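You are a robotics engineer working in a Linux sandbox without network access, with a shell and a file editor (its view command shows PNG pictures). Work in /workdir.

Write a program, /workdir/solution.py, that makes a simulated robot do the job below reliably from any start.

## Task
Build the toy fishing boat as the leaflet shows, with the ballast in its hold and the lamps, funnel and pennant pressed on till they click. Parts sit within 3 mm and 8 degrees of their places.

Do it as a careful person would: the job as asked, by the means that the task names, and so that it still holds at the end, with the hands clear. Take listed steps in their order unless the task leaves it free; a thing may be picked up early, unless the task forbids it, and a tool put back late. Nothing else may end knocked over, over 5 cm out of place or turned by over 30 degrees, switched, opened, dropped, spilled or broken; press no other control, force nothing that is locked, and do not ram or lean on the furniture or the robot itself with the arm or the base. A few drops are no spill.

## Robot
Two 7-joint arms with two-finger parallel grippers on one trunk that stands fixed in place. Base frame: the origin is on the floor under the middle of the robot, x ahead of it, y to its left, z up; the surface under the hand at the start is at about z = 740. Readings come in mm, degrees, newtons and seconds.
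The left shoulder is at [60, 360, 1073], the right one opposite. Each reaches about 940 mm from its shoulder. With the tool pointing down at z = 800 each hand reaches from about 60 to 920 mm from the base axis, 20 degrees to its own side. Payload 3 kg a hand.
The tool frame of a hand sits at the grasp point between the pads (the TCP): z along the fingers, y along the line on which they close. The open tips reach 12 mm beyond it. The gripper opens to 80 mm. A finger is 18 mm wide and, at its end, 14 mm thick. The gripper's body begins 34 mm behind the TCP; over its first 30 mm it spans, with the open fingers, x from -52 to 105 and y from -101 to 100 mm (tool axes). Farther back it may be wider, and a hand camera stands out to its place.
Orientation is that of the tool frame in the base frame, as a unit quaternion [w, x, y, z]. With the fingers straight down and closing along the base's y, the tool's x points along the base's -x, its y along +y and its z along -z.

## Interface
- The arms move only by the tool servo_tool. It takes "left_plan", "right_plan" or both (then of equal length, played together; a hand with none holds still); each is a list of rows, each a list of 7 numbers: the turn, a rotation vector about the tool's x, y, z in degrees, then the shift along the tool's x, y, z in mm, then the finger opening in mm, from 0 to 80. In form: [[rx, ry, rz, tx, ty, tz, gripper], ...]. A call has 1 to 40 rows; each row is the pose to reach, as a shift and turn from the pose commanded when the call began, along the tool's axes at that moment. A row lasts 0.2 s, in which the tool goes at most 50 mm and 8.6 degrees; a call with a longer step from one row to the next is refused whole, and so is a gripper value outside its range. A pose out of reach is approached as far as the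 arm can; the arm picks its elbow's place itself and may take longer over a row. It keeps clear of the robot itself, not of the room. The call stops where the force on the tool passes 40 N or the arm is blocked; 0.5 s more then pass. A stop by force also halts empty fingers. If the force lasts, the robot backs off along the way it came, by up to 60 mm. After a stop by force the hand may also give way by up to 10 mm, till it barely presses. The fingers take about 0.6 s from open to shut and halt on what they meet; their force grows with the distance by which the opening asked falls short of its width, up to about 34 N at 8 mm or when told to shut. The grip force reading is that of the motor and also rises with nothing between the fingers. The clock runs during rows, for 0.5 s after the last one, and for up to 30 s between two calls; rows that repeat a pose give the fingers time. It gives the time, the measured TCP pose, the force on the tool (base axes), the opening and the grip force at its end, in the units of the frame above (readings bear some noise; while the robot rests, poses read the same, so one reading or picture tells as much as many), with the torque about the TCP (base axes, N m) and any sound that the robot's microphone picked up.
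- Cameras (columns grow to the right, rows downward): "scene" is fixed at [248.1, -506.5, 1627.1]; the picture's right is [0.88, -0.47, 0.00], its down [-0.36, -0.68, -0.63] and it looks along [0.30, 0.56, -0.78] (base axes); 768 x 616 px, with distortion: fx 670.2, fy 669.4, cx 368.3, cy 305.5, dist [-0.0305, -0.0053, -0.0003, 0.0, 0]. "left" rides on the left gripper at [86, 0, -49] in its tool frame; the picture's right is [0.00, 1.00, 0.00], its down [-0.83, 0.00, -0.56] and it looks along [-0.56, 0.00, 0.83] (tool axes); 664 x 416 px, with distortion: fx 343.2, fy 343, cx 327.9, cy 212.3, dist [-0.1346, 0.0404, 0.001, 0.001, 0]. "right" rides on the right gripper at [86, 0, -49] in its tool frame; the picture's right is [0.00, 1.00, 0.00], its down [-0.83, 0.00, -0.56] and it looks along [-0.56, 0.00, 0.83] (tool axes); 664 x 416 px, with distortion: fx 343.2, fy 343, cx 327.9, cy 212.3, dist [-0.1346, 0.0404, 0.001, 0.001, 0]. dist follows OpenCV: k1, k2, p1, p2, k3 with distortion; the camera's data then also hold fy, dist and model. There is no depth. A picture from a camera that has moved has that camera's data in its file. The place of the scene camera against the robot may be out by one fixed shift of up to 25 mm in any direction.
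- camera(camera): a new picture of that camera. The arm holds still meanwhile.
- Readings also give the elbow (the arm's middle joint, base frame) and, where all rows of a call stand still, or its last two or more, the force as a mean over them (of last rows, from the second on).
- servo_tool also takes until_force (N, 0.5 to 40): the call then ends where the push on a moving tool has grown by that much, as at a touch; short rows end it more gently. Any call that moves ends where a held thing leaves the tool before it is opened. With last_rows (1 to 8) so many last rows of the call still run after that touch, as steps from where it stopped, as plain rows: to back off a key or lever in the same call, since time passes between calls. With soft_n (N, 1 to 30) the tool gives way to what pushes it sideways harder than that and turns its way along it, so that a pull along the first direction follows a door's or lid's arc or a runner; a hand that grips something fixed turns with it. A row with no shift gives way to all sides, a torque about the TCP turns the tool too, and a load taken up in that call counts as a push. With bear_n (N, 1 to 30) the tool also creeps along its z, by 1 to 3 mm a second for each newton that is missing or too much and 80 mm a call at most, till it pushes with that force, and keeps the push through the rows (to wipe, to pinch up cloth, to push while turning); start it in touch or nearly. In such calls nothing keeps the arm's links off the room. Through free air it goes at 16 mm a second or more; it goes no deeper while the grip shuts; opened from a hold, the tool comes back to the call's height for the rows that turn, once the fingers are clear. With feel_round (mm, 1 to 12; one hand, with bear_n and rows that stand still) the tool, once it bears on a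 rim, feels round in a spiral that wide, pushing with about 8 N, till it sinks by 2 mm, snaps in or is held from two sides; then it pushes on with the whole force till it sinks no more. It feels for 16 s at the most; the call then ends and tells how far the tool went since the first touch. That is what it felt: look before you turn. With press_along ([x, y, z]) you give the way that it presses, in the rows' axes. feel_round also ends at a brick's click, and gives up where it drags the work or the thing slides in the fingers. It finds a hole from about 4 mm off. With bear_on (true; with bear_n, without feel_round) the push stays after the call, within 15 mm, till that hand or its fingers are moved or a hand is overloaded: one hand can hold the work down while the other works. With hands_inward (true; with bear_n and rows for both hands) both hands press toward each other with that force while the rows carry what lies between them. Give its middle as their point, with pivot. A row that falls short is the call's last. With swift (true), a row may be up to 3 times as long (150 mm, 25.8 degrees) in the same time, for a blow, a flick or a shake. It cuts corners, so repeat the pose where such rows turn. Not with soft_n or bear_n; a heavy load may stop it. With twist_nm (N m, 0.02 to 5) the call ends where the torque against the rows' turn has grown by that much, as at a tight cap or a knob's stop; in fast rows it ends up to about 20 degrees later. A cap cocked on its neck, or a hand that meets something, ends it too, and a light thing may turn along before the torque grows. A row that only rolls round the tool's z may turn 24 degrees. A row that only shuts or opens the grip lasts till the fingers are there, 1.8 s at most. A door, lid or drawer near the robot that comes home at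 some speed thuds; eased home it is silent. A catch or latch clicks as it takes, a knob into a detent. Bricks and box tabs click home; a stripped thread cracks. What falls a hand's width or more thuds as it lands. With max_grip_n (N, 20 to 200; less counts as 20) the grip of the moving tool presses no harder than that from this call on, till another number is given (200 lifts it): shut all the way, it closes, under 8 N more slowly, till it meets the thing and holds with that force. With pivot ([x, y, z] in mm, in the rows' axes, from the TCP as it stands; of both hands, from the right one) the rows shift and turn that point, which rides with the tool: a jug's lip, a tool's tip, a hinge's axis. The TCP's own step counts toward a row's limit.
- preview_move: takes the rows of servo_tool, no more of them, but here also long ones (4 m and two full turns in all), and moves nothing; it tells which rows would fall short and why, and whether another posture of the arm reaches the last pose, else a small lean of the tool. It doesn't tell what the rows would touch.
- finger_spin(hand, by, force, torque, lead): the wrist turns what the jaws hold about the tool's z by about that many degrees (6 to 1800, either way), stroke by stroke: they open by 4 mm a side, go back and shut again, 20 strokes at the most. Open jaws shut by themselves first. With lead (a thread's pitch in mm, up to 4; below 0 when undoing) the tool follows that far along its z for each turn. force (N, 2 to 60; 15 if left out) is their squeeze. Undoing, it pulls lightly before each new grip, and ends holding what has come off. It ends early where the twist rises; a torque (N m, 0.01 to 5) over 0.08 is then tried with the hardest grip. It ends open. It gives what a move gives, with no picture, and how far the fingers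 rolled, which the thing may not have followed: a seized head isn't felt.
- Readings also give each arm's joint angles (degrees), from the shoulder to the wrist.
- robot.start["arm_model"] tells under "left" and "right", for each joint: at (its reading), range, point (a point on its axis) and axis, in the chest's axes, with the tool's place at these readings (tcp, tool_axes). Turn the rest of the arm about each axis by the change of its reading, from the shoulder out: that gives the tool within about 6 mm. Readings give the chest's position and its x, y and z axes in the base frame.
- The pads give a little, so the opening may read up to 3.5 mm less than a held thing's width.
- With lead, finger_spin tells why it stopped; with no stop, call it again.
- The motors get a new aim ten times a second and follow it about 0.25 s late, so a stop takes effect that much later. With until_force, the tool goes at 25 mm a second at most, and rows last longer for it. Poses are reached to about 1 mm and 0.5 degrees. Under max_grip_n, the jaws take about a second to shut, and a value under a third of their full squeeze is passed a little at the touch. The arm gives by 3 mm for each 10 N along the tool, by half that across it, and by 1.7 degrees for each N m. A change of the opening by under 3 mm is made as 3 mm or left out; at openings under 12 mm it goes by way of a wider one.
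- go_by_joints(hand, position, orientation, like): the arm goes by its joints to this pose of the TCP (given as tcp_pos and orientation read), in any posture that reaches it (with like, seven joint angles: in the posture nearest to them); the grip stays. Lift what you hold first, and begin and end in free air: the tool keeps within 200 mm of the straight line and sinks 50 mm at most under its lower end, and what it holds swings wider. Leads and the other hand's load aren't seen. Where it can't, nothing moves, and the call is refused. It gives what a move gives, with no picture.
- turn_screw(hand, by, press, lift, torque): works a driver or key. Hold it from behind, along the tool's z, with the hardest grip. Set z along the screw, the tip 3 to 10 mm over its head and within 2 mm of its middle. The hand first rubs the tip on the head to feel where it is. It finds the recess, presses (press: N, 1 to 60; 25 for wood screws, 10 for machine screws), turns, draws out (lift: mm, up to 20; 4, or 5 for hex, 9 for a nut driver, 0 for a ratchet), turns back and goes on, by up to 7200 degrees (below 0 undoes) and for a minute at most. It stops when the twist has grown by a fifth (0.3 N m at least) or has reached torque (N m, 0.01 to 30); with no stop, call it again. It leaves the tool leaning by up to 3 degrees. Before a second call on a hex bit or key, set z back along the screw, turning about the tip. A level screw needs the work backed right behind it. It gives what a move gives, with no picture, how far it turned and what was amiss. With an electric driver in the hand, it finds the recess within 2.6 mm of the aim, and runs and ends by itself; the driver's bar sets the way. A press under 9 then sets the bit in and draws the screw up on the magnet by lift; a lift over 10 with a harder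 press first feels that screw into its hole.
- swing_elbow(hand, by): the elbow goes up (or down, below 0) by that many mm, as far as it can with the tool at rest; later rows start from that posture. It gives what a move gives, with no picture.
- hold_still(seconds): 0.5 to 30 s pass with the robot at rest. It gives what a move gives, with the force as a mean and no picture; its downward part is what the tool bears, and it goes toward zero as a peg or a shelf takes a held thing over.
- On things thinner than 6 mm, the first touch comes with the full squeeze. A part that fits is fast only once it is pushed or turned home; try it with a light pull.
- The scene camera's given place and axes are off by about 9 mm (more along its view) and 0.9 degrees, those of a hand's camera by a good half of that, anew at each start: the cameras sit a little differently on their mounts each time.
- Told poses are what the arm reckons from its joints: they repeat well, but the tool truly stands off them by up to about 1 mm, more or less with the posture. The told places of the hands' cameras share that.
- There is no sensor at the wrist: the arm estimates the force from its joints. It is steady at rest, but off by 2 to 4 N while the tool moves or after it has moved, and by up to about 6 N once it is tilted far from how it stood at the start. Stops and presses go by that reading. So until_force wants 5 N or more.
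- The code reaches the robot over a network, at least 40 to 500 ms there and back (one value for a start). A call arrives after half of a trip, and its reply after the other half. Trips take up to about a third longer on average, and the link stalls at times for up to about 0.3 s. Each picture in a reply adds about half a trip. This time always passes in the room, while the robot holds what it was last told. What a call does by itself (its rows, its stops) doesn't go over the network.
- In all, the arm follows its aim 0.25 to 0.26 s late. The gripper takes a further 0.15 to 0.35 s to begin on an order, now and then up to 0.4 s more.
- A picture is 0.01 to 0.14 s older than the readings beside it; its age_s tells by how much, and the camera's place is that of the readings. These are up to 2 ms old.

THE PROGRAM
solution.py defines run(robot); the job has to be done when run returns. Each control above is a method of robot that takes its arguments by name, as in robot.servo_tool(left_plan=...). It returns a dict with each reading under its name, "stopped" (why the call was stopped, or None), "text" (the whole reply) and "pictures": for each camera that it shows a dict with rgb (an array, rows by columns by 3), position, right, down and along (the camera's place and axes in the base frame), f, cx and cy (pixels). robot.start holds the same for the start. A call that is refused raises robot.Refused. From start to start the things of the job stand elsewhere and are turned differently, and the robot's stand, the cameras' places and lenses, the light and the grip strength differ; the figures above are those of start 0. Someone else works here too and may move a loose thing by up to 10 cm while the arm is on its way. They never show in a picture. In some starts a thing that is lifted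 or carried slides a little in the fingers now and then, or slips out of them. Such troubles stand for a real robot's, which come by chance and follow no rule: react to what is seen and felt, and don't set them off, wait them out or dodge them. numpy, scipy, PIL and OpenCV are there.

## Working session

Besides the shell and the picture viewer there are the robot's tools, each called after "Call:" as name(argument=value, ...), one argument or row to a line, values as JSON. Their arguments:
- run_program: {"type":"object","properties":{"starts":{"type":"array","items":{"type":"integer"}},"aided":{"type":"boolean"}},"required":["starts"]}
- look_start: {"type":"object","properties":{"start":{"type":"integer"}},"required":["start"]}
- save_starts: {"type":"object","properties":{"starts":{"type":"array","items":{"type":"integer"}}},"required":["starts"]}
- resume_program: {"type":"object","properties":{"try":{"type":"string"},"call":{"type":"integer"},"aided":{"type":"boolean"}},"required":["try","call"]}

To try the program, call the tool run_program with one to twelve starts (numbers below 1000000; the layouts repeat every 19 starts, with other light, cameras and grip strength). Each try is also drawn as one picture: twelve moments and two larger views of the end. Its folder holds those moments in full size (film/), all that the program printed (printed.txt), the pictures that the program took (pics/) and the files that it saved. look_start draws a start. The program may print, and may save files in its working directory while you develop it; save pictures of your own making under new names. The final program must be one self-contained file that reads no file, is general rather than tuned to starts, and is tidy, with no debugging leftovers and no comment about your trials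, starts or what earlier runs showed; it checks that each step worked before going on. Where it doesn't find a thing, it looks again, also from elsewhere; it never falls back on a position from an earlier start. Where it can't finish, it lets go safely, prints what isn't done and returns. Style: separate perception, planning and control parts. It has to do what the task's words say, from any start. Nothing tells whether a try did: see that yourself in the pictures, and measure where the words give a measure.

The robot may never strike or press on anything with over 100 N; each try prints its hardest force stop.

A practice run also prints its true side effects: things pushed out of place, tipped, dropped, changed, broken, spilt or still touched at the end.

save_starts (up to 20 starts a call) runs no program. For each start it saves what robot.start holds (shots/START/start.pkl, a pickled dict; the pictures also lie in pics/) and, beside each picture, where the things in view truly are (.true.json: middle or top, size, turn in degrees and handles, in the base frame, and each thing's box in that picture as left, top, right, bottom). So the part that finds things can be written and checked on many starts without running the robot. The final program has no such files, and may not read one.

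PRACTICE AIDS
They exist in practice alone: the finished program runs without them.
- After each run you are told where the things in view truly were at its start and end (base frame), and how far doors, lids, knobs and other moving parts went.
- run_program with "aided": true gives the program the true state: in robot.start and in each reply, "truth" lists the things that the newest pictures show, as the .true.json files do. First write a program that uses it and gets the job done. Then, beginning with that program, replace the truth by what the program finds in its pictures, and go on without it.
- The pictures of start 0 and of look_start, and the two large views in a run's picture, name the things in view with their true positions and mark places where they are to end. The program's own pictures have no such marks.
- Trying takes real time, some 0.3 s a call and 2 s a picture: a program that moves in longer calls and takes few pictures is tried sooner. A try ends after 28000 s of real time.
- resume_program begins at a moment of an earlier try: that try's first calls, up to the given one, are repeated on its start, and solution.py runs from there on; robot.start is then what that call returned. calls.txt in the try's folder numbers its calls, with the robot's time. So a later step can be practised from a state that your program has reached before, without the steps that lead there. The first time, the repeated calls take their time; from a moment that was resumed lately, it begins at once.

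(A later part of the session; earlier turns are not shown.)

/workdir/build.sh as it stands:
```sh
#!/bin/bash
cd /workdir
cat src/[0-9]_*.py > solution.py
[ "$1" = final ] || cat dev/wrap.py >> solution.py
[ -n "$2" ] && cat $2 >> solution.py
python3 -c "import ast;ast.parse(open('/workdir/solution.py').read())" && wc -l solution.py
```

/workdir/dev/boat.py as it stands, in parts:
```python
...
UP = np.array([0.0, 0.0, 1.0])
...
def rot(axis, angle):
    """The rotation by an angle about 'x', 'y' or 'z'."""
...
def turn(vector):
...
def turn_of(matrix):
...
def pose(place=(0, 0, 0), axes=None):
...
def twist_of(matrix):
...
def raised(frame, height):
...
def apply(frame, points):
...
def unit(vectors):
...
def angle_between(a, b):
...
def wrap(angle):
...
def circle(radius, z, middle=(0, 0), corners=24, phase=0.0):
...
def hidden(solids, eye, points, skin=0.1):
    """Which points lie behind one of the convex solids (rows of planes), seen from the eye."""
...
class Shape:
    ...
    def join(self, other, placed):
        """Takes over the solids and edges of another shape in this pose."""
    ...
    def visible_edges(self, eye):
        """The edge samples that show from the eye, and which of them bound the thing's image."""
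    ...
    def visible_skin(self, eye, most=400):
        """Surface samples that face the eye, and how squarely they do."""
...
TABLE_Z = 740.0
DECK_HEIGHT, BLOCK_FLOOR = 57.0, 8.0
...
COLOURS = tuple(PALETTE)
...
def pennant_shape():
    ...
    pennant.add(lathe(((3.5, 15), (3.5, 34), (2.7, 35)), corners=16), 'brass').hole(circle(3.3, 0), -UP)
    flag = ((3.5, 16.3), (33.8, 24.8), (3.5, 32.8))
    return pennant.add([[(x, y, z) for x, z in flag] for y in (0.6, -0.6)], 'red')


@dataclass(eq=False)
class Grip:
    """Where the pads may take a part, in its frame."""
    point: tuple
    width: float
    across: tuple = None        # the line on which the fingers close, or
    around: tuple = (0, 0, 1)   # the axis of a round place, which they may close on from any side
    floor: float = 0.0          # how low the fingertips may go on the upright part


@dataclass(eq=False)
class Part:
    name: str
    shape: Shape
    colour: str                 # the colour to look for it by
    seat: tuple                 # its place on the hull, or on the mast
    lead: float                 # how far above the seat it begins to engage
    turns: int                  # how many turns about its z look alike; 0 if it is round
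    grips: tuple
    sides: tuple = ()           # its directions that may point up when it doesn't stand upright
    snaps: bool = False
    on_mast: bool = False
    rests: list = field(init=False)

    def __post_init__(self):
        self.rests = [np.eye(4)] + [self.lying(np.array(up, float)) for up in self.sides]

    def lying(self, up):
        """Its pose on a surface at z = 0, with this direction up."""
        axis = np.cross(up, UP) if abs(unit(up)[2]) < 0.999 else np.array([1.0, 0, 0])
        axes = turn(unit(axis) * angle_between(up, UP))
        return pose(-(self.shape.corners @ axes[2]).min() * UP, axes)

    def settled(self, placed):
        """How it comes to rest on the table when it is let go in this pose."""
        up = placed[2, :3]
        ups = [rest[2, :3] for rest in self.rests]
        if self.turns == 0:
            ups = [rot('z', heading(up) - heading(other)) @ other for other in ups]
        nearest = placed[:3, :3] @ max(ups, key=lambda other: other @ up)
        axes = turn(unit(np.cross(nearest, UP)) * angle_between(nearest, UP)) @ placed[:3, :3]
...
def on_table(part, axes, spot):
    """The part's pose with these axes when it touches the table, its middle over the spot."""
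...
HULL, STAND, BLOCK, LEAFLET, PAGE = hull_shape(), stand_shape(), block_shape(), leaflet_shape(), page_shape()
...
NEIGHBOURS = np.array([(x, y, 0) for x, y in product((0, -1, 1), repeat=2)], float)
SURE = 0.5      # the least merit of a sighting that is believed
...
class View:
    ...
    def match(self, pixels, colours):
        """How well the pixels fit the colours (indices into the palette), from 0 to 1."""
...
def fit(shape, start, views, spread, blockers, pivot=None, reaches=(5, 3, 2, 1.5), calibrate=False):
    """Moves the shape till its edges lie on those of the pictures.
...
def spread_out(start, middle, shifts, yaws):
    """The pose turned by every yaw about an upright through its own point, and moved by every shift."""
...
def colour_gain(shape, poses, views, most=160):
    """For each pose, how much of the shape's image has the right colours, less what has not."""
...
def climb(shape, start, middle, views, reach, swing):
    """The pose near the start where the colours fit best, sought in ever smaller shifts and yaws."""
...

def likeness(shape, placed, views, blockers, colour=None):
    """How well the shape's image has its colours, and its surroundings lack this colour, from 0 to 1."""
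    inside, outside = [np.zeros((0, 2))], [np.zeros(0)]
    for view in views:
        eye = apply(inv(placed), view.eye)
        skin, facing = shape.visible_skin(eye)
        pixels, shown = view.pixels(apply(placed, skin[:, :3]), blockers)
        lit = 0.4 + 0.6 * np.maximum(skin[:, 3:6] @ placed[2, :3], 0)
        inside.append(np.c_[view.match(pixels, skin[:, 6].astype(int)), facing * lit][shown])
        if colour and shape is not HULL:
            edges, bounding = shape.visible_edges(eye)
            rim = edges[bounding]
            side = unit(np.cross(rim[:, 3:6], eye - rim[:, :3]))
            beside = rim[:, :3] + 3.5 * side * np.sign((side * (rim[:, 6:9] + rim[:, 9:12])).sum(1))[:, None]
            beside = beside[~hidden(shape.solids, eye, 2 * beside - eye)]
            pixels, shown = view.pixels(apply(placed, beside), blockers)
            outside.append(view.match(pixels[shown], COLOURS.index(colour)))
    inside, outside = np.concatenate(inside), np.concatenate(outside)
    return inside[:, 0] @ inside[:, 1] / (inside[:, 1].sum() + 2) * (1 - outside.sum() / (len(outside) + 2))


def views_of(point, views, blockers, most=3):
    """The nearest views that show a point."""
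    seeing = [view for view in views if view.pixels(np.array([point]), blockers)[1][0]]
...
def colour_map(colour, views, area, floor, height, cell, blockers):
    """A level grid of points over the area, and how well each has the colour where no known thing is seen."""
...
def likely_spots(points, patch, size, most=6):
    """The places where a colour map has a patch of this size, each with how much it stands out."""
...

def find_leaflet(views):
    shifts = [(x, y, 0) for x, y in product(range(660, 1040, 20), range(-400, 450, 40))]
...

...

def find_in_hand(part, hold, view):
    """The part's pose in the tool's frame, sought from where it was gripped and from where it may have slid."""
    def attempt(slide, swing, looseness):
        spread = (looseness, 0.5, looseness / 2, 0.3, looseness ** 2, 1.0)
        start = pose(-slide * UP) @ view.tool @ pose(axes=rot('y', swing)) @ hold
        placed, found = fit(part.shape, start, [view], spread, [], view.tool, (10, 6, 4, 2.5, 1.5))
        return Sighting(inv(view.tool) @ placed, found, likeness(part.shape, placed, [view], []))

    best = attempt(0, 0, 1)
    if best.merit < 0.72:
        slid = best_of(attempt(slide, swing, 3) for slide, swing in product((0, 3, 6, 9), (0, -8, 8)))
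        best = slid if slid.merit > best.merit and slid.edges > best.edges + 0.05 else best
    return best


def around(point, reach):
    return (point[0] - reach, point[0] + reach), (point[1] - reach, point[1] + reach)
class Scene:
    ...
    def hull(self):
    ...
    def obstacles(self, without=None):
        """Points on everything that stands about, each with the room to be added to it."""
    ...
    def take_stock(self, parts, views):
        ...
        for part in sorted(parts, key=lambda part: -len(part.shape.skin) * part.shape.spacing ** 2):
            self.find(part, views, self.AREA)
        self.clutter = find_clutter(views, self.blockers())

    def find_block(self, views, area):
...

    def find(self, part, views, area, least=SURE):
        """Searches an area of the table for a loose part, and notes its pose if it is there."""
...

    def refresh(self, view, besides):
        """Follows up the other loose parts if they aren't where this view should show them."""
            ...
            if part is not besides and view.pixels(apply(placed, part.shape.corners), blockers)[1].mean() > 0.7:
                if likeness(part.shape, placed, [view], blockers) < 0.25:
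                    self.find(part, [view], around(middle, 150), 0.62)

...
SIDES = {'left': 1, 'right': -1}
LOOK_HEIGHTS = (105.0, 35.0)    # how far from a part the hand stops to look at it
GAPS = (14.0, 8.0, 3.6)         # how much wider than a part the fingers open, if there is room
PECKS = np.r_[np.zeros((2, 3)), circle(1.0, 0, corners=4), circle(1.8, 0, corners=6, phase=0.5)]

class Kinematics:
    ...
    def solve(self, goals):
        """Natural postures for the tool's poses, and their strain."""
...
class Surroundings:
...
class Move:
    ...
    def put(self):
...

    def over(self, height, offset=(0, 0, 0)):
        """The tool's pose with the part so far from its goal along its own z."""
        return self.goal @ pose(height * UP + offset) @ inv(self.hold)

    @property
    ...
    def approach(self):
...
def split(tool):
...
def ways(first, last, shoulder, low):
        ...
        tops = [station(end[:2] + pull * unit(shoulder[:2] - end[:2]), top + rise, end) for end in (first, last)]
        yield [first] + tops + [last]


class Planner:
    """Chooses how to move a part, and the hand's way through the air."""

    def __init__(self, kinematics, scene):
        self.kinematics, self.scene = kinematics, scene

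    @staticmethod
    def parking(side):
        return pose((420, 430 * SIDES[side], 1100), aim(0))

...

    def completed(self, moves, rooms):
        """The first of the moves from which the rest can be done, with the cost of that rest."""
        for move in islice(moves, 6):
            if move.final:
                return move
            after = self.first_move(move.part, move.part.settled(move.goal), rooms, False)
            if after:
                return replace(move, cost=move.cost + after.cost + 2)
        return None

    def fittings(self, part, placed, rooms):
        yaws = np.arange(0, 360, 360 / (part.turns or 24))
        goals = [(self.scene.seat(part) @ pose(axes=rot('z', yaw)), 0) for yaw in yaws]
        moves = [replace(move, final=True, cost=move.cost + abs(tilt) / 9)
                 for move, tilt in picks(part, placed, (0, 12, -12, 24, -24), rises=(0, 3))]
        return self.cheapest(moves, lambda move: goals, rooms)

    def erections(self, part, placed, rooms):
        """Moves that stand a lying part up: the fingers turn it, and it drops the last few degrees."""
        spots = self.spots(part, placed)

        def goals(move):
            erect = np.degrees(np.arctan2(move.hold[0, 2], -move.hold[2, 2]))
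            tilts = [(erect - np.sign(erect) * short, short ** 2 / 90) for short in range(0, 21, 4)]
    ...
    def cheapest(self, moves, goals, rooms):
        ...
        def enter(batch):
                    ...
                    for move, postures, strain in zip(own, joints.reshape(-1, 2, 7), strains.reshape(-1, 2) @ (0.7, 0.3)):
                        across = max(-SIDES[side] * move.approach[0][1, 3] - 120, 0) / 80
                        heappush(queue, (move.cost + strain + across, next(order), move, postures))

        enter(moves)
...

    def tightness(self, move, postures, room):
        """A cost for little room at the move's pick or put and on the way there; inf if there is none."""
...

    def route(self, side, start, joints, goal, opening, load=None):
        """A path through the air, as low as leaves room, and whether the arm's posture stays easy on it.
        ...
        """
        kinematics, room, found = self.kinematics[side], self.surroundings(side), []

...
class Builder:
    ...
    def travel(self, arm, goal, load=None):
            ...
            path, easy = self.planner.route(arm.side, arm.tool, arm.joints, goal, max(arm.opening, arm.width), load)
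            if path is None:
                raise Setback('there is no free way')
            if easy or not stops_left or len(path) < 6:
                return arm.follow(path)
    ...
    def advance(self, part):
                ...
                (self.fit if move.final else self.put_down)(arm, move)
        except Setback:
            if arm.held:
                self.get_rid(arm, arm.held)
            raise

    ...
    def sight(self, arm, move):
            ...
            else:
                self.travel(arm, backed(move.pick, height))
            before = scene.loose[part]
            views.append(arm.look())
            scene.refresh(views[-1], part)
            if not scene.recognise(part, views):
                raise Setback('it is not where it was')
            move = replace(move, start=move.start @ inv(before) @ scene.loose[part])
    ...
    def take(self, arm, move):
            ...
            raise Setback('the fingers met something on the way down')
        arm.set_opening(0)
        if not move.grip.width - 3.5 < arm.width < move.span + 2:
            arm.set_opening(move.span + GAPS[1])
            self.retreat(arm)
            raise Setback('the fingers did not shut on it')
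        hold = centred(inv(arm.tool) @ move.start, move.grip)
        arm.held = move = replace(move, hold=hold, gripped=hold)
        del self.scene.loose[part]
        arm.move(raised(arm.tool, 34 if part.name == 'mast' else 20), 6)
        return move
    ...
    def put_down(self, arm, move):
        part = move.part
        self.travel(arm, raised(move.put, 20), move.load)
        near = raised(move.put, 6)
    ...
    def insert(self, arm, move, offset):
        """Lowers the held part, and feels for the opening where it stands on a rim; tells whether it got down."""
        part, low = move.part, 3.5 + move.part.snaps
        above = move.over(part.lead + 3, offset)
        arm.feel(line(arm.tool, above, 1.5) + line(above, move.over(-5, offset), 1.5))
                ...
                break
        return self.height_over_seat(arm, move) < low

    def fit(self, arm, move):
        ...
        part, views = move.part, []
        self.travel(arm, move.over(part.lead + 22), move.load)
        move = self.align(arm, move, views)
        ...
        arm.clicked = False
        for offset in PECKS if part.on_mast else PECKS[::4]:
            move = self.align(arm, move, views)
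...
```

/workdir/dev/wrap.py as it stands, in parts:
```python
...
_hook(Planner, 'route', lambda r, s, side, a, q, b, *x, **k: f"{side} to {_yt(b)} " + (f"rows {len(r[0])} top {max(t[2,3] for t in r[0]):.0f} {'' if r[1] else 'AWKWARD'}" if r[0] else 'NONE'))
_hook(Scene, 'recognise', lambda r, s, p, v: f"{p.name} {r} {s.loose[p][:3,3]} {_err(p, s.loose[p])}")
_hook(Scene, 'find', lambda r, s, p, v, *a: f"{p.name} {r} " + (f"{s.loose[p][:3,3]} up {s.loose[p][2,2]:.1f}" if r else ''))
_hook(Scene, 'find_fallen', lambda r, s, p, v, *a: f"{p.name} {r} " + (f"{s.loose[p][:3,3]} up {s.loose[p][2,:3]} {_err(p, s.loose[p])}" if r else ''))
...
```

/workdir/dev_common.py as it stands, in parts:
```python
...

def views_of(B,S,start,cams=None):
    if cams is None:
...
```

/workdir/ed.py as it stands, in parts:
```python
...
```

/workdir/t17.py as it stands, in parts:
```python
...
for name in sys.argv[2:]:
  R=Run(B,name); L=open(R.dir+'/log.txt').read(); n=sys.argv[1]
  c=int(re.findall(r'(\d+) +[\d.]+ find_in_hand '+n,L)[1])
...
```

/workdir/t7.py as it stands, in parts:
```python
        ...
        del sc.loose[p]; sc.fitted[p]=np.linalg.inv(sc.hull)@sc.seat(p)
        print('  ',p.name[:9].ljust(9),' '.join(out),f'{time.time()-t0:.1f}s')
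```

View /workdir/v/a.png

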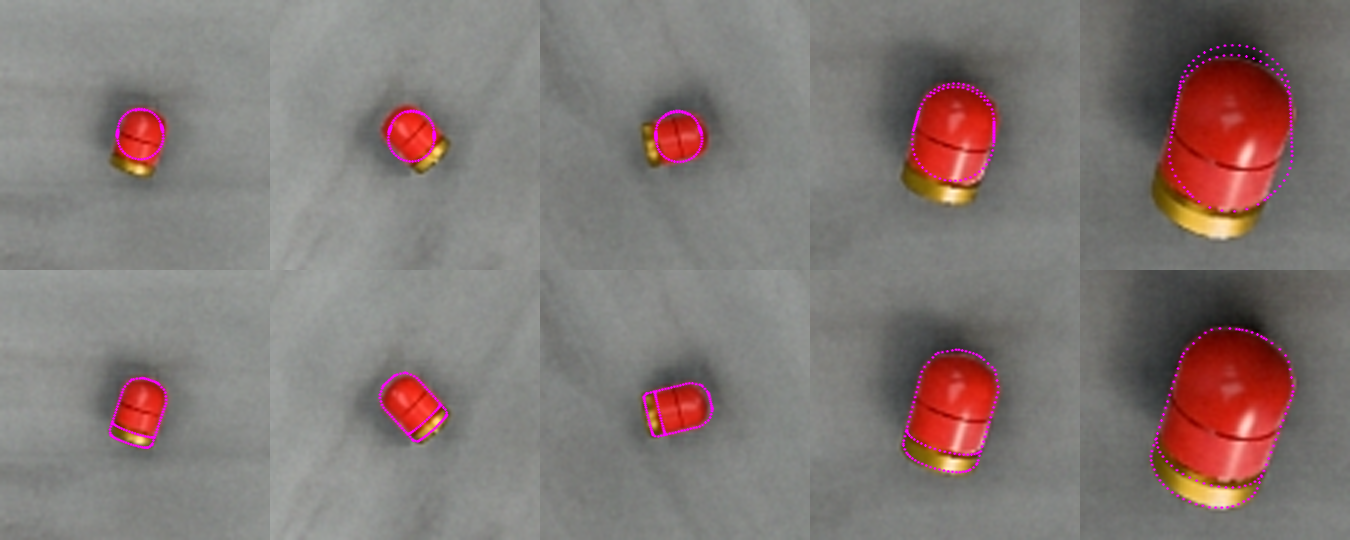

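```bash
cd /workdir && cat > /tmp/e5.py <<'EOF'
import sys; sys.path.insert(0,'/workdir')
from ed import *
# --- perception
between(3,"def likeness(","def views_of(",'''def likeness(shape, placed, views, blockers, colour=None):
    """How well the shape's image has its colours and its surroundings lack this colour, from 0 to 1; and its area."""
    inside, outside, area = [np.zeros((0, 2))], [np.zeros(0)], 0.0
    for view in views:
        eye = apply(inv(placed), view.eye)
        skin, facing = shape.visible_skin(eye)
        pixels, shown = view.pixels(apply(placed, skin[:, :3]), blockers)
        lit = 0.4 + 0.6 * np.maximum(skin[:, 3:6] @ placed[2, :3], 0)
        inside.append(np.c_[view.match(pixels, skin[:, 6].astype(int)), facing * lit][shown])
        area += facing.sum() / len(views)
        if colour and shape is not HULL:
            edges, bounding = shape.visible_edges(eye)
            rim = edges[bounding]
            side = unit(np.cross(rim[:, 3:6], eye - rim[:, :3]))
            beside = rim[:, :3] + 3.5 * side * np.sign((side * (rim[:, 6:9] + rim[:, 9:12])).sum(1))[:, None]
            beside = beside[~hidden(shape.solids, eye, 2 * beside - eye)]
            pixels, shown = view.pixels(apply(placed, beside), blockers)
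            outside.append(view.match(pixels[shown], COLOURS.index(colour)))
    inside, outside = np.concatenate(inside), np.concatenate(outside)
    return inside[:, 0] @ inside[:, 1] / (inside[:, 1].sum() + 2) * (1 - outside.sum() / (len(outside) + 2)), area


''')
between(3,"@dataclass\nclass Sighting","def find_leaflet(",'''@dataclass
class Sighting:
    pose: np.ndarray
    edges: float = 0.0      # the share of its edges that were found
    colours: float = 0.0    # how well its colours fit
    area: float = 0.0       # how much of the pictures it accounts for

    @property
    def merit(self):
        return np.sqrt(self.edges * self.colours)

    @property
    def weight(self):
        return self.merit * self.area ** 0.4


def best_of(sightings):
    return max(sightings, key=lambda sighting: sighting.weight, default=Sighting(np.eye(4)))


def settle(shape, guess, views, blockers, colour=None, reach=5.0, lean=0.2):
    """Fits a thing that rests on a level surface, from up to reach pixels off, and judges the result."""
    placed, found = fit(shape, guess, views, (reach, reach, 0.25, lean, lean, 15), blockers,
                        pose(apply(guess, shape.middle)), np.geomspace(reach, 1.5, 2 + int(np.sqrt(reach) + 0.5)))
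    return Sighting(placed, found, *likeness(shape, placed, views, blockers, colour))


def search(shape, colour, rests, turns, views, area, blockers):
    """The best sighting of a shape in an area. Each rest is a pose that it may have there, but for place and yaw."""
    patch, guesses, found = shape.skin[shape.skin[:, 6] == COLOURS.index(colour)], [], []
    for rest in rests:
        middle = np.average(patch[:, :3], 0, np.maximum(patch[:, 3:6] @ rest[2, :3], 0.05))
        size = np.sqrt(np.prod(np.ptp(apply(rest, patch[:, :3]), axis=0)[:2]))
        alike = turns if abs(rest[2, 2]) > 0.99 else 1
        yaws = np.arange(0, 360 / alike, 15) if alike else np.zeros(1)
        floor, height = apply(rest, shape.corners)[:, 2].min(), apply(rest, middle)[2]
        for spot, merit in likely_spots(*colour_map(colour, views, area, floor, height, max(3, size / 12), blockers), size):
            near = views_of(spot, views, blockers)
            if near:
                poses = spread_out(pose(spot - apply(rest, middle)) @ rest, middle, NEIGHBOURS * 0.2 * size, yaws)
                gains = colour_gain(shape, poses, near) / (len(near) + 0.5)
                guesses.append((merit * gains.max(), poses.reshape(-1, 4, 4)[gains.argmax()], spot, middle, size, alike, near))
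    for rank, (_, start, spot, middle, size, alike, near) in enumerate(sorted(guesses, key=lambda guess: -guess[0])):
        best = best_of(found)
        if (best.merit > 0.76 or rank >= 3 + len(rests)) and norm(apply(best.pose, middle) - spot) > size:
            continue
        climbed = climb(shape, start, middle, near, 0.12 * size, 8 * bool(alike))
        here = [settle(shape, climbed, near, blockers, colour, 4 + size / 10)]
        if 0.15 < here[0].merit < 0.65:
            here.append(settle(shape, pose(spot - apply(climbed, middle)) @ climbed, near, blockers, colour, 8 + size / 5))
        if alike in (1, 2):
            other_way = spread_out(best_of(here).pose, shape.middle, NEIGHBOURS[:1], [180 / alike])[0, 0]
            here.append(settle(shape, other_way, near, blockers, colour, 4 + size / 10))
        found += here
    return best_of(found)


def unlevel(part, level, views, blockers):
    """The best sighting of a part that leans on something, from a level guess at its pose."""
    middle, found = apply(level, part.shape.middle), []
    near = views_of(middle, views, blockers, 4)
    for lean in np.r_[np.zeros((1, 3)), circle(18, 0, corners=6)]:
        placed = pose(middle + 0.2 * norm(lean) * UP, turn(lean)) @ pose(-middle) @ level
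        for _ in range(2):
            placed, edges = fit(part.shape, placed, near, (6, 6, 6, 15, 15, 15), blockers,
                                pose(apply(placed, part.shape.middle)), (10, 6, 4, 2.5, 1.5))
        sunk = TABLE_Z - apply(placed, part.shape.corners)[:, 2].min()
        if sunk < 6:
            found.append(Sighting(raised(placed, max(sunk, 0)), 0.8 * edges,
                                  *likeness(part.shape, placed, near, blockers, part.colour)))
    return best_of(found)


''')
between(3,"def find_in_hand(","def around(",'''def find_in_hand(part, hold, view):
    """The part's pose in the tool's frame, sought from where it was gripped and from where it may have slid."""
    def attempt(spread, slide=0, swing=0):
        start = pose(-slide * UP) @ view.tool @ pose(axes=rot('y', swing)) @ hold
        placed, found = fit(part.shape, start, [view], spread, [], view.tool, (10, 6, 4, 2.5, 1.5))
        return Sighting(inv(view.tool) @ placed, found, *likeness(part.shape, placed, [view], []))

    firm = attempt((1, 0.3, 0.12, 0.1, 0.1, 1))
    if firm.edges > 0.88:
        return firm
    slid = best_of(attempt((3, 0.3, 1.5, 0.1, 6, 1), slide, swing) for slide, swing in product((0, 3, 6, 9), (0, -8, 8)))
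    return slid if slid.merit > firm.merit and slid.edges > firm.edges + 0.1 else firm


''')
between(3,"    def find(self, part","    def refresh(",'''    def on_table(self, part, views, area):
        """The best sighting of a part in an area of the table."""
        rests = [raised(rest, TABLE_Z) for rest in part.rests]
        if part.name == 'mast':
            self.find_block(views, area)
            rests[0] = raised(rests[0], BLOCK_FLOOR)
        return search(part.shape, part.colour, rests, part.turns, views, area, self.blockers(part.shape))

    def note_loose(self, part, sighting, least=SURE):
        if sighting.merit > least:
            self.loose[part] = sighting.pose
        return sighting.merit > least

    def find_fallen(self, part, views, area):
        """Searches an area for a part that may lie on the stand or the boat, too, and may lean."""
        blockers, found = self.blockers(part.shape), [self.on_table(part, views, area)]
        if found[0].edges < 0.8 or found[0].colours < 0.6:
            tops = {self.hull[2, 3] - 45, self.hull[2, 3]}
            tops |= {self.hull[2, 3] + apply(placed, other.shape.corners)[:, 2].max()
                     for other, placed in self.fitted.items() if other.name in ('deck house', 'roof')}
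            found += [search(part.shape, part.colour, [raised(rest, top) for rest in part.rests], part.turns, views, area, blockers)
                      for top in tops]
            found += [unlevel(part, level.pose, views, blockers) for level in found if level.merit > 0.1]
            others = Surroundings(self.obstacles(part.shape))
            found[1:] = [sighting for sighting in found[1:] if others.touches(apply(sighting.pose, part.shape.cloud))]
        return self.note_loose(part, best_of(found))

    def recognise(self, part, views):
        """Refines a loose part's pose, or finds it anew nearby; tells whether the newest view shows it."""
        blockers, known = self.blockers(part.shape), self.loose[part]
        found = settle(part.shape, known, views, blockers, part.colour, 8, 2 if part.name == 'mast' else 0.3)
        newest = settle(part.shape, found.pose, views[-1:], blockers, part.colour, 2)
        if newest.edges < 0.85:
            other = self.on_table(part, views[-1:], around(apply(known, part.shape.middle), 130))
            if other.weight > 1.07 * newest.weight and self.note_loose(part, other):
                del views[:-1]
                return True
        self.loose[part] = found.pose
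        return newest.merit > SURE or newest.edges > 0.65

''')
sub(3,"            self.find(part, views, self.AREA)\n","            self.note_loose(part, self.on_table(part, views, self.AREA))\n")
sub(3,"""                if likeness(part.shape, placed, [view], blockers) < 0.25:
                    self.find(part, [view], around(middle, 150), 0.62)""","""                if likeness(part.shape, placed, [view], blockers)[0] < 0.25:
                    self.note_loose(part, self.on_table(part, [view], around(middle, 150)), 0.62)""")
sub(3,"""            others = Surroundings(self.obstacles(part.shape))
            found[1:] = [sighting for sighting in found[1:] if others.touches(apply(sighting.pose, part.shape.cloud))]
""","""            others = cKDTree(self.obstacles(part.shape)[:, :3])
            found[1:] = [one for one in found[1:] if others.query(apply(one.pose, part.shape.cloud))[0].min() < 7]
""")
sub(2,"flag = ((3.5, 16.3), (33.8, 24.8), (3.5, 32.8))","flag = ((3.5, 16.1), (34.2, 24.7), (3.5, 33.0))")
sub(2,"for y in (0.6, -0.6)]","for y in (1.0, -1.0)]")
sub('dev/wrap.py','''_hook(Scene, 'find', lambda r, s, p, v, *a: f"{p.name} {r} " + (f"{s.loose[p][:3,3]} up {s.loose[p][2,2]:.1f}" if r else ''))''','''_hook(Scene, 'note_loose', lambda r, s, p, g, *a: f"{p.name} {r} e{g.edges:.2f} c{g.colours:.2f} {g.pose[:3,3]} up {g.pose[2,2]:.1f}")''')
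# --- planning
sub(4,"PECKS = np.r_[np.zeros((2, 3)), circle(1.0, 0, corners=4), circle(1.8, 0, corners=6, phase=0.5)]",
"""# Where to try for a seat, one after another, along the tool's x and y. The camera tells x less well.
PECKS = ((0, 0), (0, 0), (0.8, 0), (-0.8, 0), (0, 0.7), (0, -0.7), (1.6, 0), (-1.6, 0),
         (0.9, 0.8), (-0.9, -0.8), (0.9, -0.8), (-0.9, 0.8), (2.4, 0), (-2.4, 0))""")
sub(4,'''    def over(self, height, offset=(0, 0, 0)):
        """The tool's pose with the part so far from its goal along its own z."""
        return self.goal @ pose(height * UP + offset) @ inv(self.hold)
''','''    def over(self, height, offset=(0, 0)):
        """The tool's pose with the part so far from its goal along its own z, and offset along the tool's x and y."""
        return self.goal @ pose(height * UP) @ inv(self.hold) @ pose((*offset, 0))

    @property
    def carry(self):
        """The tool's poses between which the part is carried."""
        return (raised(self.pick, 34 if self.part.name == 'mast' else 20),
                self.over(self.part.lead + 22) if self.final else raised(self.put, 20))
''')
sub(4,"""        yield [first] + tops + [last]

""","""        yield [first] + tops + [last]
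    for height, pull in product(np.arange(min(first[2], last[2]), top - 20, 45), (0, 90)):
        yield [first] + [station(end[:2] + pull * unit(shoulder[:2] - end[:2]), height, end) for end in (first, last)] + [last]

""")
sub(4,"""        self.kinematics, self.scene = kinematics, scene
""","""        self.kinematics, self.scene = kinematics, scene
        self.failures = []      # the parts, sides and tool poses of picks and puts that have not worked
""")
sub(4,"430 * SIDES[side], 1100)","430 * SIDES[side], 1180)")
between(4,"    def completed(self","    def fittings(",'''    def completed(self, moves, rooms):
        """The best of the first few moves, with the cost of what has to follow it."""
        best = None
        for move in islice(moves, 8):
            if best and best.cost < move.cost + (9 if upright(move.goal) else 15):
                break
            if not self.has_ways(move, rooms[move.side]):
                continue
            if move.final:
                return move
            after = self.first_move(move.part, move.part.settled(move.goal), rooms, False)
            if after and (best is None or move.cost + after.cost + 2 < best.cost):
                best = replace(move, cost=move.cost + after.cost + 2)
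        return best

    def has_ways(self, move, room):
        """Whether the hand can get from its parking place to the pick, and with the part to the put."""
        parking, (lifted, arrived) = self.parking(move.side), move.carry
        parked, picking = self.kinematics[move.side].solve(np.array([parking, lifted]))[0]
        return bool(self.route(move.side, parking, parked, move.approach_start, move.span + GAPS[0], room=room)[0]
                    and self.route(move.side, lifted, picking, arrived, move.span, move.load, room)[0])

'''.replace('move.approach_start','backed(move.pick, LOOK_HEIGHTS[0])'))
sub(4,"""                        across = max(-SIDES[side] * move.approach[0][1, 3] - 120, 0) / 80
                        heappush(queue, (move.cost + strain + across, next(order), move, postures))
""","""                        heappush(queue, (move.cost + strain + self.misgivings(move), next(order), move, postures))
""")
sub(4,"""    def tightness(self""",'''    def misgivings(self, move):
        """A cost for reaching across to the other arm's side, and for what has failed before."""
        tool = move.approach[0]
        failed = sum(part is move.part and side == move.side and norm((tool - other)[:3, 3]) < 15
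                     and norm(turn_of(tool @ inv(other))) < 25 for part, side, other in self.failures)
        return max(-SIDES[move.side] * tool[1, 3] - 120, 0) / 50 + 2.5 * failed

    def tightness(self''')
sub(4,"def route(self, side, start, joints, goal, opening, load=None):","def route(self, side, start, joints, goal, opening, load=None, room=None):")
sub(4,"self.kinematics[side], self.surroundings(side), []","self.kinematics[side], room or self.surroundings(side), []")
# --- job
sub(6,"""            if path is None:
                raise Setback('there is no free way')
""","""            if path is None:
                raise Setback('there is no free way')
""")
sub(6,"""        except Setback:
            if arm.held:
                self.get_rid""","""        except Setback:
            self.planner.failures.append((part, move.side, move.put if arm.held else move.pick))
            if arm.held:
                self.get_rid""")
sub(6,"""                self.travel(arm, backed(move.pick, height))
""","""                try:
                    self.travel(arm, backed(move.pick, height))
                except Setback:
                    self.park(arm)
                    self.travel(arm, backed(move.pick, height))
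""")
sub(6,"""        arm.set_opening(0)
        if not move.grip.width""","""        arm.set_opening(0)
        if arm.stopped:
            arm.opening = arm.width
            arm.move(raised(arm.tool, 2))
            arm.set_opening(0)
        if not move.grip.width""")
sub(6,"arm.move(raised(arm.tool, 34 if part.name == 'mast' else 20), 6)","arm.move(move.carry[0], 6)")
sub(6,"self.travel(arm, raised(move.put, 20), move.load)","self.travel(arm, move.carry[1], move.load)")
sub(6,"self.travel(arm, move.over(part.lead + 22), move.load)","self.travel(arm, move.carry[1], move.load)")
sub(6,'''        """Lowers the held part, and feels for the opening where it stands on a rim; tells whether it got down."""
        part, low = move.part, 3.5 + move.part.snaps
''','''        """Lowers the held part, and feels for the opening where it stands on a rim.

        Tells whether it got down, or so far onto its guide that it slides the rest of the way.
        """
        part, low = move.part, 3.5 + move.part.snaps
''')
sub(6,"        return self.height_over_seat(arm, move) < low\n","        return self.height_over_seat(arm, move) < (low if part.snaps else max(low, part.lead / 2 - 2))\n")
sub(6,"PECKS if part.on_mast else PECKS[::4]","PECKS if part.on_mast else (PECKS[0], PECKS[6], PECKS[7])")
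EOF
python3 /tmp/e5.py; ./build.sh; python3 t19.py 025_start4 "port lamp" 150 157 >/dev/null; cat > t20.py <<'EOF'
from dev_common import *
import re
B=load(); inv=np.linalg.inv
for name in sys.argv[1:]:
    R=Run(B,name); L=open(R.dir+'/log.txt').read(); C=list(R.P); t0=time.time(); n_=0; Z=[]
    for m in re.finditer(r'^\s*(\d+) +[\d.]+ (recognise|find_fallen) (.*?) (True|False)',L,re.M):
        c,n=int(m[1]),m[3]; p=R.K[n]; tt=R.P[c]['truth'].get(NAMES.get(n,n))
        if not tt: continue
        sc=R.scene(c); n_+=1
        if m[2]=='recognise': ok=sc.recognise(p,[R.view(c)])
        else: sc.loose.pop(p,0); ok=sc.find_fallen(p,[R.view(k) for k in C[C.index(c)-2:C.index(c)+1]],B.around(tt['centre'],170))
        T=sc.loose.get(p,np.eye(4)); e=B.apply(T,p.shape.middle)-tt['centre']; a=B.angle_between(T[:3,2],B.UP)-tt['tilt']
        if not ok or np.linalg.norm(e)>2.5 or abs(a)>6: print(name,c,m[2],n,ok,e,round(a))
    print(n_,time.time()-t0)
EOF
python3 t20.py 025_start4 025_start3 & python3 t20.py 025_start1 023; wait
```

```text
1969 solution.py
025_start4 38 recognise ballast True [ 2.28  0.91 -0.84] 0
025_start4 40 recognise ballast True [ 3.28  1.88 -1.85] 0
025_start4 55 recognise ballast True [ 1.35  0.72 -6.48] -1
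025_start4 57 recognise ballast False [-0.09 -2.34 -5.93] -1
025_start4 190 recognise port lamp True [ 2.35  1.23 -0.07] 0
025_start4 192 recognise port lamp True [ 2.33  1.17 -0.04] 0
025_start4 242 recognise hatch cover True [-1.48  1.72 -6.53] 2
025_start4 244 recognise hatch cover True [3.07 0.62 0.42] 0
42 45.18903875350952
12 9.656885623931885
025_start1 144 recognise port lamp True [ 2.13 -3.27 -0.01] 0
025_start1 146 recognise port lamp True [ 1.71 -2.45 -0.24] 0
025_start1 197 recognise hatch cover True [-2.15  1.54 -4.78] 1
025_start1 527 recognise pennant True [-2.71 -0.72  0.51] 0
58 27.233656883239746
023 389 recognise pennant True [ 1.27  0.21 -2.16] 8
023 391 recognise pennant True [ 2.13  0.44 -2.24] 8
49 38.12684655189514
```

```bash
cd /workdir && cat > /tmp/e6.py <<'EOF'
import sys; sys.path.insert(0,'/workdir')
from ed import *
sub(3,'''    """Fits a thing that rests on a level surface, from up to reach pixels off, and judges the result."""
    placed, found = fit(shape, guess, views, (reach, reach, 0.25, lean, lean, 15), blockers,''','''    """Fits a thing that keeps its height and lean but for so much, from up to reach pixels off, and judges the result."""
    placed, found = fit(shape, guess, views, (reach, reach, lean, lean, lean, 15), blockers,''')
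sub(3,"reach=5.0, lean=0.2):","reach=5.0, lean=0.25):")
sub(3,"""        found = settle(part.shape, known, views, blockers, part.colour, 8, 2 if part.name == 'mast' else 0.3)
""","""        flat = norm(twist_of(inv(known) @ part.settled(known))) < 2.5
        found = settle(part.shape, known, views, blockers, part.colour, 8, 0.25 if flat else 3)
""")
sub('t7.py',"""        print('  ',p.name[:9].ljust(9),' '.join(out),f'{time.time()-t0:.1f}s')""","""        if len(out)>2 or 'NONE' in out[-1] or time.time()-t0>12 or float(out[0].split()[1])>14: print('  ',p.name[:9].ljust(9),' '.join(out),f'{time.time()-t0:.1f}s',flush=True)""")
EOF
python3 /tmp/e6.py; (python3 t7.py 0 1 2 3 4 5 6 7 8 9 > /tmp/a.txt 2>&1 &  python3 t7.py 10 11 12 13 14 15 16 17 18 > /tmp/b.txt 2>&1; wait); cat /tmp/a.txt /tmp/b.txt | grep -v ^start | sed -e 's/  */ /g' | cut -c1-170
```

```text
 funnel l 10.4 w38 [y-33 t-15 > y-135 t-15[507. 463.]] l 5.3 w24 [y-45 t46 > y-150 t-32[523. 452.]] l 1.3 w24 [y-150 t-12 > y-150 t-12] 5.0s
 port lamp r 7.5 w20 [y165 t-0 > y-150 t-0[410. 113.]] l 4.9 w14 [y120 t-29 > y60 t49[416. 106.]] r 0.1 w14 [y-135 t-0 > y-15 t0] 13.6s
 funnel l 10.5 w38 [y-167 t-15 > y160 t-15[408. 16.]] r 5.0 w24 [y-110 t-29 > y-0 t49[384. 34.]] r 1.2 w24 [y-135 t0 > y135 t0] 12.3s
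 port lamp l 10.6 w20 [y-38 t15 > y7 t15[451. 391.]] l 6.4 w14 [y-83 t-29 > y-0 t49[452. 401.]] l 1.8 w14 [y15 t12 > y-30 t12] 7.8s
 funnel l 11.1 w24 [y11 t-0 > y-79 t-0[446. 384.]] l 5.6 w24 [y-79 t46 > y-150 t-32[453. 403.]] l 1.7 w24 [y-165 t-12 > y-150 t-12] 6.4s
 roof lamp r 8.7 w14 [y43 t-0 > y178 t-0[ 580. -299.]] r 5.6 w14 [y178 t-29 > y0 t49[ 592. -299.]] r 1.1 w14 [y180 t0 > y75 t-0] 5.2s
 starboard r 19.0 w14 [y62 t-30 > y-175 t-30[ 425. -329.]] l 11.8 w14 [y5 t-29 > y180 t49[448. 55.]] r 0.3 w14 [y-135 t0 > y-165 t-0] 6.5s
 port lamp r 10.7 w14 [y65 t15 > y-70 t15[ 587. -321.]] r 7.2 w14 [y110 t-29 > y0 t49[ 417. -330.]] r 2.7 w14 [y180 t-24 > y135 t-24] 5.0s
 funnel l 7.4 w24 [y-43 t0 > y2 t0[396. 89.]] l 4.1 w24 [y2 t46 > y150 t-32[383. 123.]] r 0.1 w24 [y-135 t-0 > y-150 t-0] 5.1s
 starboard r 10.4 w20 [y106 t-15 > y151 t-15[ 445. -378.]] r 6.6 w14 [y61 t46 > y120 t-32[ 451. -371.]] r 1.8 w14 [y0 t12 > y165 t12] 6.6s
 port lamp r 20.2 w14 [y150 t-15 > y162 t-15[ 459. -372.]] r 12.6 w14 [y162 t40 > y120 t-30[ 452. -372.]] r 1.8 w14 [y0 t12 > y-30 t12] 13.4s
 starboard l 12.8 w14 [y-34 t-0 > y-79 t-0[378. -86.]] l 5.9 w14 [y101 t-29 > y-0 t49[417. -25.]] l 1.1 w14 [y150 t-0 > y-165 t-0] 7.9s
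 port lamp l 10.6 w20 [y-173 t15 > y-116 t15[406. -21.]] l 5.6 w14 [y154 t-29 > y-0 t49[417. -25.]] l 1.1 w14 [y150 t-0 > y-15 t0] 11.2s
 funnel l 8.3 w24 [y171 t0 > y171 t0[434. -28.]] l 4.8 w24 [y171 t46 > y150 t-32[418. -27.]] l 0.9 w24 [y150 t0 > y-150 t-0] 8.4s
 port lamp r 10.0 w14 [y-168 t-15 > y-168 t-15[ 475. -232.]] r 6.7 w14 [y-168 t-29 > y60 t49[ 486. -228.]] r 1.3 w14 [y15 t12 > y-30 t12] 8.3s
 funnel l 7.2 w24 [y157 t15 > y-68 t15[457. 68.]] r 3.9 w24 [y112 t46 > y150 t-32[453. 83.]] r 0.0 w24 [y-135 t-0 > y-150 t-0] 11.2s
 roof lamp r 7.3 w20 [y106 t0 > y-164 t0[447. 95.]] l 4.9 w14 [y-74 t46 > y150 t-32[452. 84.]] r 0.1 w14 [y-135 t-0 > y-165 t0] 8.9s
 starboard l 9.7 w20 [y-51 t-15 > y-141 t-15[526. 443.]] l 6.2 w14 [y129 t46 > y-150 t-32[522. 451.]] l 1.3 w14 [y15 t12 > y-150 t12] 8.2s
 port lamp r 9.3 w14 [y-170 t15 > y-80 t15[ 627. -329.]] r 5.2 w14 [y100 t46 > y90 t-32[ 625. -322.]] r 0.4 w14 [y-180 t0 > y-15 t0] 11.1s
 funnel l 9.7 w38 [y-162 t15 > y-66 t15[433. 163.]] l 4.1 w24 [y-156 t-29 > y30 t53[452. 172.]] l 1.3 w24 [y-30 t12 > y-120 t12] 9.1s
 roof lamp r 8.9 w14 [y28 t0 > y-140 t0[442. 94.]] l 4.5 w14 [y-140 t-29 > y60 t49[451. 102.]] r 0.0 w14 [y-135 t-0 > y-165 t-0] 7.5s
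 starboard r 11.6 w14 [y-30 t15 > y-30 t15[ 494. -424.]] r 8.3 w14 [y150 t46 > y90 t-32[ 485. -421.]] r 1.4 w14 [y-15 t12 > y150 t12] 10.4s
 port lamp r 8.6 w20 [y48 t0 > y-87 t0[ 615. -420.]] r 5.3 w14 [y-177 t-29 > y0 t49[ 627. -419.]] r 0.4 w14 [y-90 t0 > y-15 t0] 7.1s
 funnel r 7.9 w38 [y25 t-0 > y-155 t-0[423. 54.]] r 5.1 w24 [y115 t46 > y150 t-32[383. 34.]] r 1.1 w24 [y-135 t0 > y-150 t-0] 8.0s
 roof lamp l 8.9 w20 [y-177 t15 > y-42 t15[632. 358.]] l 5.3 w14 [y-132 t46 > y-150 t-32[627. 352.]] l 0.4 w14 [y-180 t0 > y-105 t-0] 8.0s
 pennant l 14.5 w15 [y-174 t46 > y120 t-33[ 395. -104.]] l 0.3 w15 [y172 t0 > y-120 t-0] 6.0s
 port lamp l 15.4 w14 [y-169 t15 > y11 t15[495. 387.]] r 12.0 w14 [y-169 t46 > y150 t-32[382. 104.]] r 0.2 w14 [y-135 t0 > y-15 t0] 16.2s
 pennant r 14.1 w15 [y12 t15 > y12 t15[ 541. -366.]] r 10.9 w15 [y12 t46 > y90 t-33[ 568. -358.]] r 1.4 w15 [y-8 t12 > y90 t12] 6.6s
 starboard r 8.5 w20 [y-10 t15 > y35 t15[409. -61.]] l 4.9 w14 [y125 t-29 > y180 t49[413. -69.]] l 0.4 w14 [y150 t0 > y-165 t0] 5.7s
 port lamp l 8.7 w20 [y-86 t-0 > y139 t0[409. -42.]] l 5.4 w14 [y-131 t-29 > y90 t49[415. -32.]] l 0.9 w14 [y150 t0 > y-15 t-0] 11.4s
 deck hous l 8.0 w52 [y-21 t15 > y69 t15[555. 386.]] l 4.7 w52 [y-111 t24 > y90 t24] 21.7s
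 roof lamp r 9.5 w14 [y-178 t-15 > y137 t-15[ 562. -356.]] r 6.2 w14 [y137 t46 > y90 t-32[ 555. -351.]] r 1.3 w14 [y-45 t12 > y-45 t12] 8.2s
 starboard r 9.7 w20 [y-9 t15 > y-9 t15[ 483. -290.]] r 6.2 w14 [y81 t46 > y120 t-32[ 486. -282.]] r 1.4 w14 [y15 t12 > y165 t12] 4.3s
 funnel r 11.1 w38 [y-170 t15 > y16 t15[ 455. -158.]] r 4.3 w24 [y106 t46 > y120 t-32[ 452. -143.]] l 0.4 w24 [y-30 t0 > y-60 t0] 5.9s
 roof lamp r 8.9 w14 [y14 t0 > y149 t0[ 581. -345.]] r 5.7 w14 [y149 t-29 > y0 t49[ 592. -350.]] r 1.2 w14 [y180 t0 > y15 t-0] 5.6s
 pennant r 11.9 w15 [y60 t0 > y105 t0[ 642. -433.]] r 9.8 w15 [y105 t46 > y60 t-33[ 633. -433.]] r 0.2 w15 [y-68 t0 > y60 t-0] 4.1s
 starboard l 10.6 w20 [y-39 t15 > y-33 t15[515. 462.]] l 5.9 w14 [y-123 t-29 > y-0 t49[522. 470.]] l 1.3 w14 [y0 t12 > y-150 t12] 4.4s
 port lamp l 12.8 w20 [y13 t-0 > y148 t0[420. -11.]] l 6.0 w14 [y-122 t46 > y-150 t-32[417. -19.]] l 1.2 w14 [y150 t0 > y-15 t0] 9.9s
 funnel r 6.4 w38 [y-169 t-0 > y11 t0[454. 102.]] l 4.1 w24 [y101 t46 > y150 t-32[453. 83.]] r 0.0 w24 [y-135 t-0 > y-150 t-0] 6.8s
 pennant r 15.5 w15 [y-170 t0 > y-170 t0[430. 101.]] r 9.7 w15 [y-170 t46 > y150 t-33[428. 93.]] r 0.1 w15 [y82 t-0 > y120 t-0] 16.4s
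 starboard l 9.6 w20 [y-65 t0 > y70 t0[616. 473.]] l 6.4 w14 [y-20 t46 > y-150 t-32[452. 471.]] l 1.5 w14 [y15 t12 > y-150 t12] 5.7s
 port lamp r 7.3 w14 [y20 t0 > y155 t-0[ 616. -296.]] r 4.9 w14 [y155 t-29 > y0 t49[ 627. -300.]] r 0.4 w14 [y180 t0 > y-15 t-0] 9.3s
 roof lamp r 11.2 w14 [y-74 t-0 > y175 t0[ 615. -299.]] r 4.9 w14 [y175 t-29 > y-0 t49[ 627. -300.]] r 0.4 w14 [y-180 t0 > y60 t0] 9.2s
 pennant r 12.0 w15 [y80 t0 > y125 t0[ 646. -341.]] r 9.8 w15 [y125 t46 > y90 t-33[ 638. -343.]] r 0.3 w15 [y-38 t0 > y60 t0] 5.0s
 starboard l 10.6 w20 [y-70 t15 > y-58 t15[407. -59.]] l 5.4 w14 [y32 t46 > y120 t-32[416. -56.]] l 0.6 w14 [y150 t0 > y-165 t-0] 5.4s
 port lamp l 8.6 w20 [y-22 t0 > y158 t-0[411. -63.]] l 5.4 w14 [y68 t46 > y120 t-32[416. -56.]] l 0.6 w14 [y150 t-0 > y-15 t0] 10.1s
 funnel l 6.6 w24 [y4 t-0 > y-176 t0[606. 400.]] l 3.7 w24 [y-176 t-29 > y-0 t53[593. 401.]] l 0.9 w24 [y90 t0 > y30 t0] 6.3s
 roof lamp l 8.6 w20 [y-34 t-0 > y56 t0[617. 406.]] l 5.2 w14 [y-34 t46 > y-150 t-32[627. 402.]] l 0.4 w14 [y90 t0 > y-75 t-0] 11.9s
 pennant r 21.0 w15 [y49 t-0 > y-62 t-0[ 575. -378.]] r 10.9 w15 [y118 t46 > y90 t-33[ 568. -377.]] r 1.4 w15 [y-38 t12 > y60 t12] 6.8s
 starboard r 15.5 w14 [y-6 t15 > y-6 t15[ 460. -372.]] l 12.1 w14 [y-6 t-29 > y60 t49[ 381. -159.]] l 0.8 w14 [y-150 t-0 > y-165 t-0] 11.1s
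 port lamp r 20.7 w14 [y-161 t0 > y94 t0[ 451. -381.]] r 6.6 w14 [y94 t46 > y120 t-32[ 451. -373.]] r 1.8 w14 [y-0 t12 > y-30 t12] 22.4s
 roof lamp l 8.0 w14 [y-9 t0 > y-9 t0[615. 400.]] l 5.7 w14 [y171 t-29 > y0 t49[627. 399.]] l 0.4 w14 [y90 t-0 > y-30 t0] 9.2s
 port lamp l 12.7 w14 [y-150 t0 > y120 t-0[ 490. -309.]] r 6.2 w14 [y120 t46 > y120 t-32[ 486. -303.]] r 1.4 w14 [y15 t12 > y-15 t12] 7.0s
 funnel l 7.2 w38 [y-160 t0 > y155 t0[442. -38.]] r 3.7 w24 [y-115 t-29 > y0 t53[453. -21.]] l 0.5 w24 [y150 t0 > y60 t0] 13.2s
 roof lamp r 8.7 w20 [y-5 t-0 > y-140 t0[456. 7.]] r 5.6 w14 [y130 t46 > y150 t-32[452. 13.]] r 0.8 w14 [y-135 t0 > y105 t-0] 9.7s
 pennant r 14.1 w15 [y63 t15 > y18 t15[ 473. -283.]] r 10.9 w15 [y18 t46 > y90 t-33[ 498. -274.]] r 1.4 w15 [y22 t12 > y120 t12] 6.5s
 port lamp l 7.4 w20 [y-33 t-0 > y12 t-0[627. 460.]] l 4.8 w14 [y-78 t-29 > y0 t49[627. 470.]] l 0.3 w14 [y90 t0 > y-15 t0] 8.2s
 deck hous l 11.3 w52 [y-77 t0 > y-167 t0[555. 470.]] l 2.6 w52 [y-167 t-12 > y-90 t-12] 36.9s
 funnel l 8.1 w24 [y-25 t0 > y-25 t0[573. 408.]] l 4.8 w24 [y-25 t46 > y-150 t-32[593. 402.]] l 0.9 w24 [y90 t0 > y-30 t0] 7.0s
 port lamp l 10.0 w14 [y-146 t15 > y34 t15[ 442. -146.]] r 4.9 w14 [y-146 t-29 > y-0 t49[ 452. -140.]] l 0.4 w14 [y-150 t-0 > y-15 t0] 11.9s
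 funnel r 9.7 w24 [y65 t0 > y77 t0[446. -54.]] l 4.3 w24 [y77 t46 > y150 t-32[453. -37.]] l 0.4 w24 [y150 t0 > y150 t-0] 9.2s
 roof lamp r 7.3 w20 [y37 t0 > y-143 t0[456. 97.]] r 4.9 w14 [y127 t46 > y150 t-32[452. 104.]] r 0.0 w14 [y-135 t-0 > y150 t-0] 12.5s
 pennant r 16.4 w15 [y-102 t30 > y-69 t30[ 607. -339.]] r 10.1 w15 [y111 t-33 > y0 t46[ 633. -337.]] r 0.4 w15 [y112 t0 > y120 t-0] 7.2s
```

```bash
cd /workdir && ./build.sh
```

```text
1970 solution.py
```

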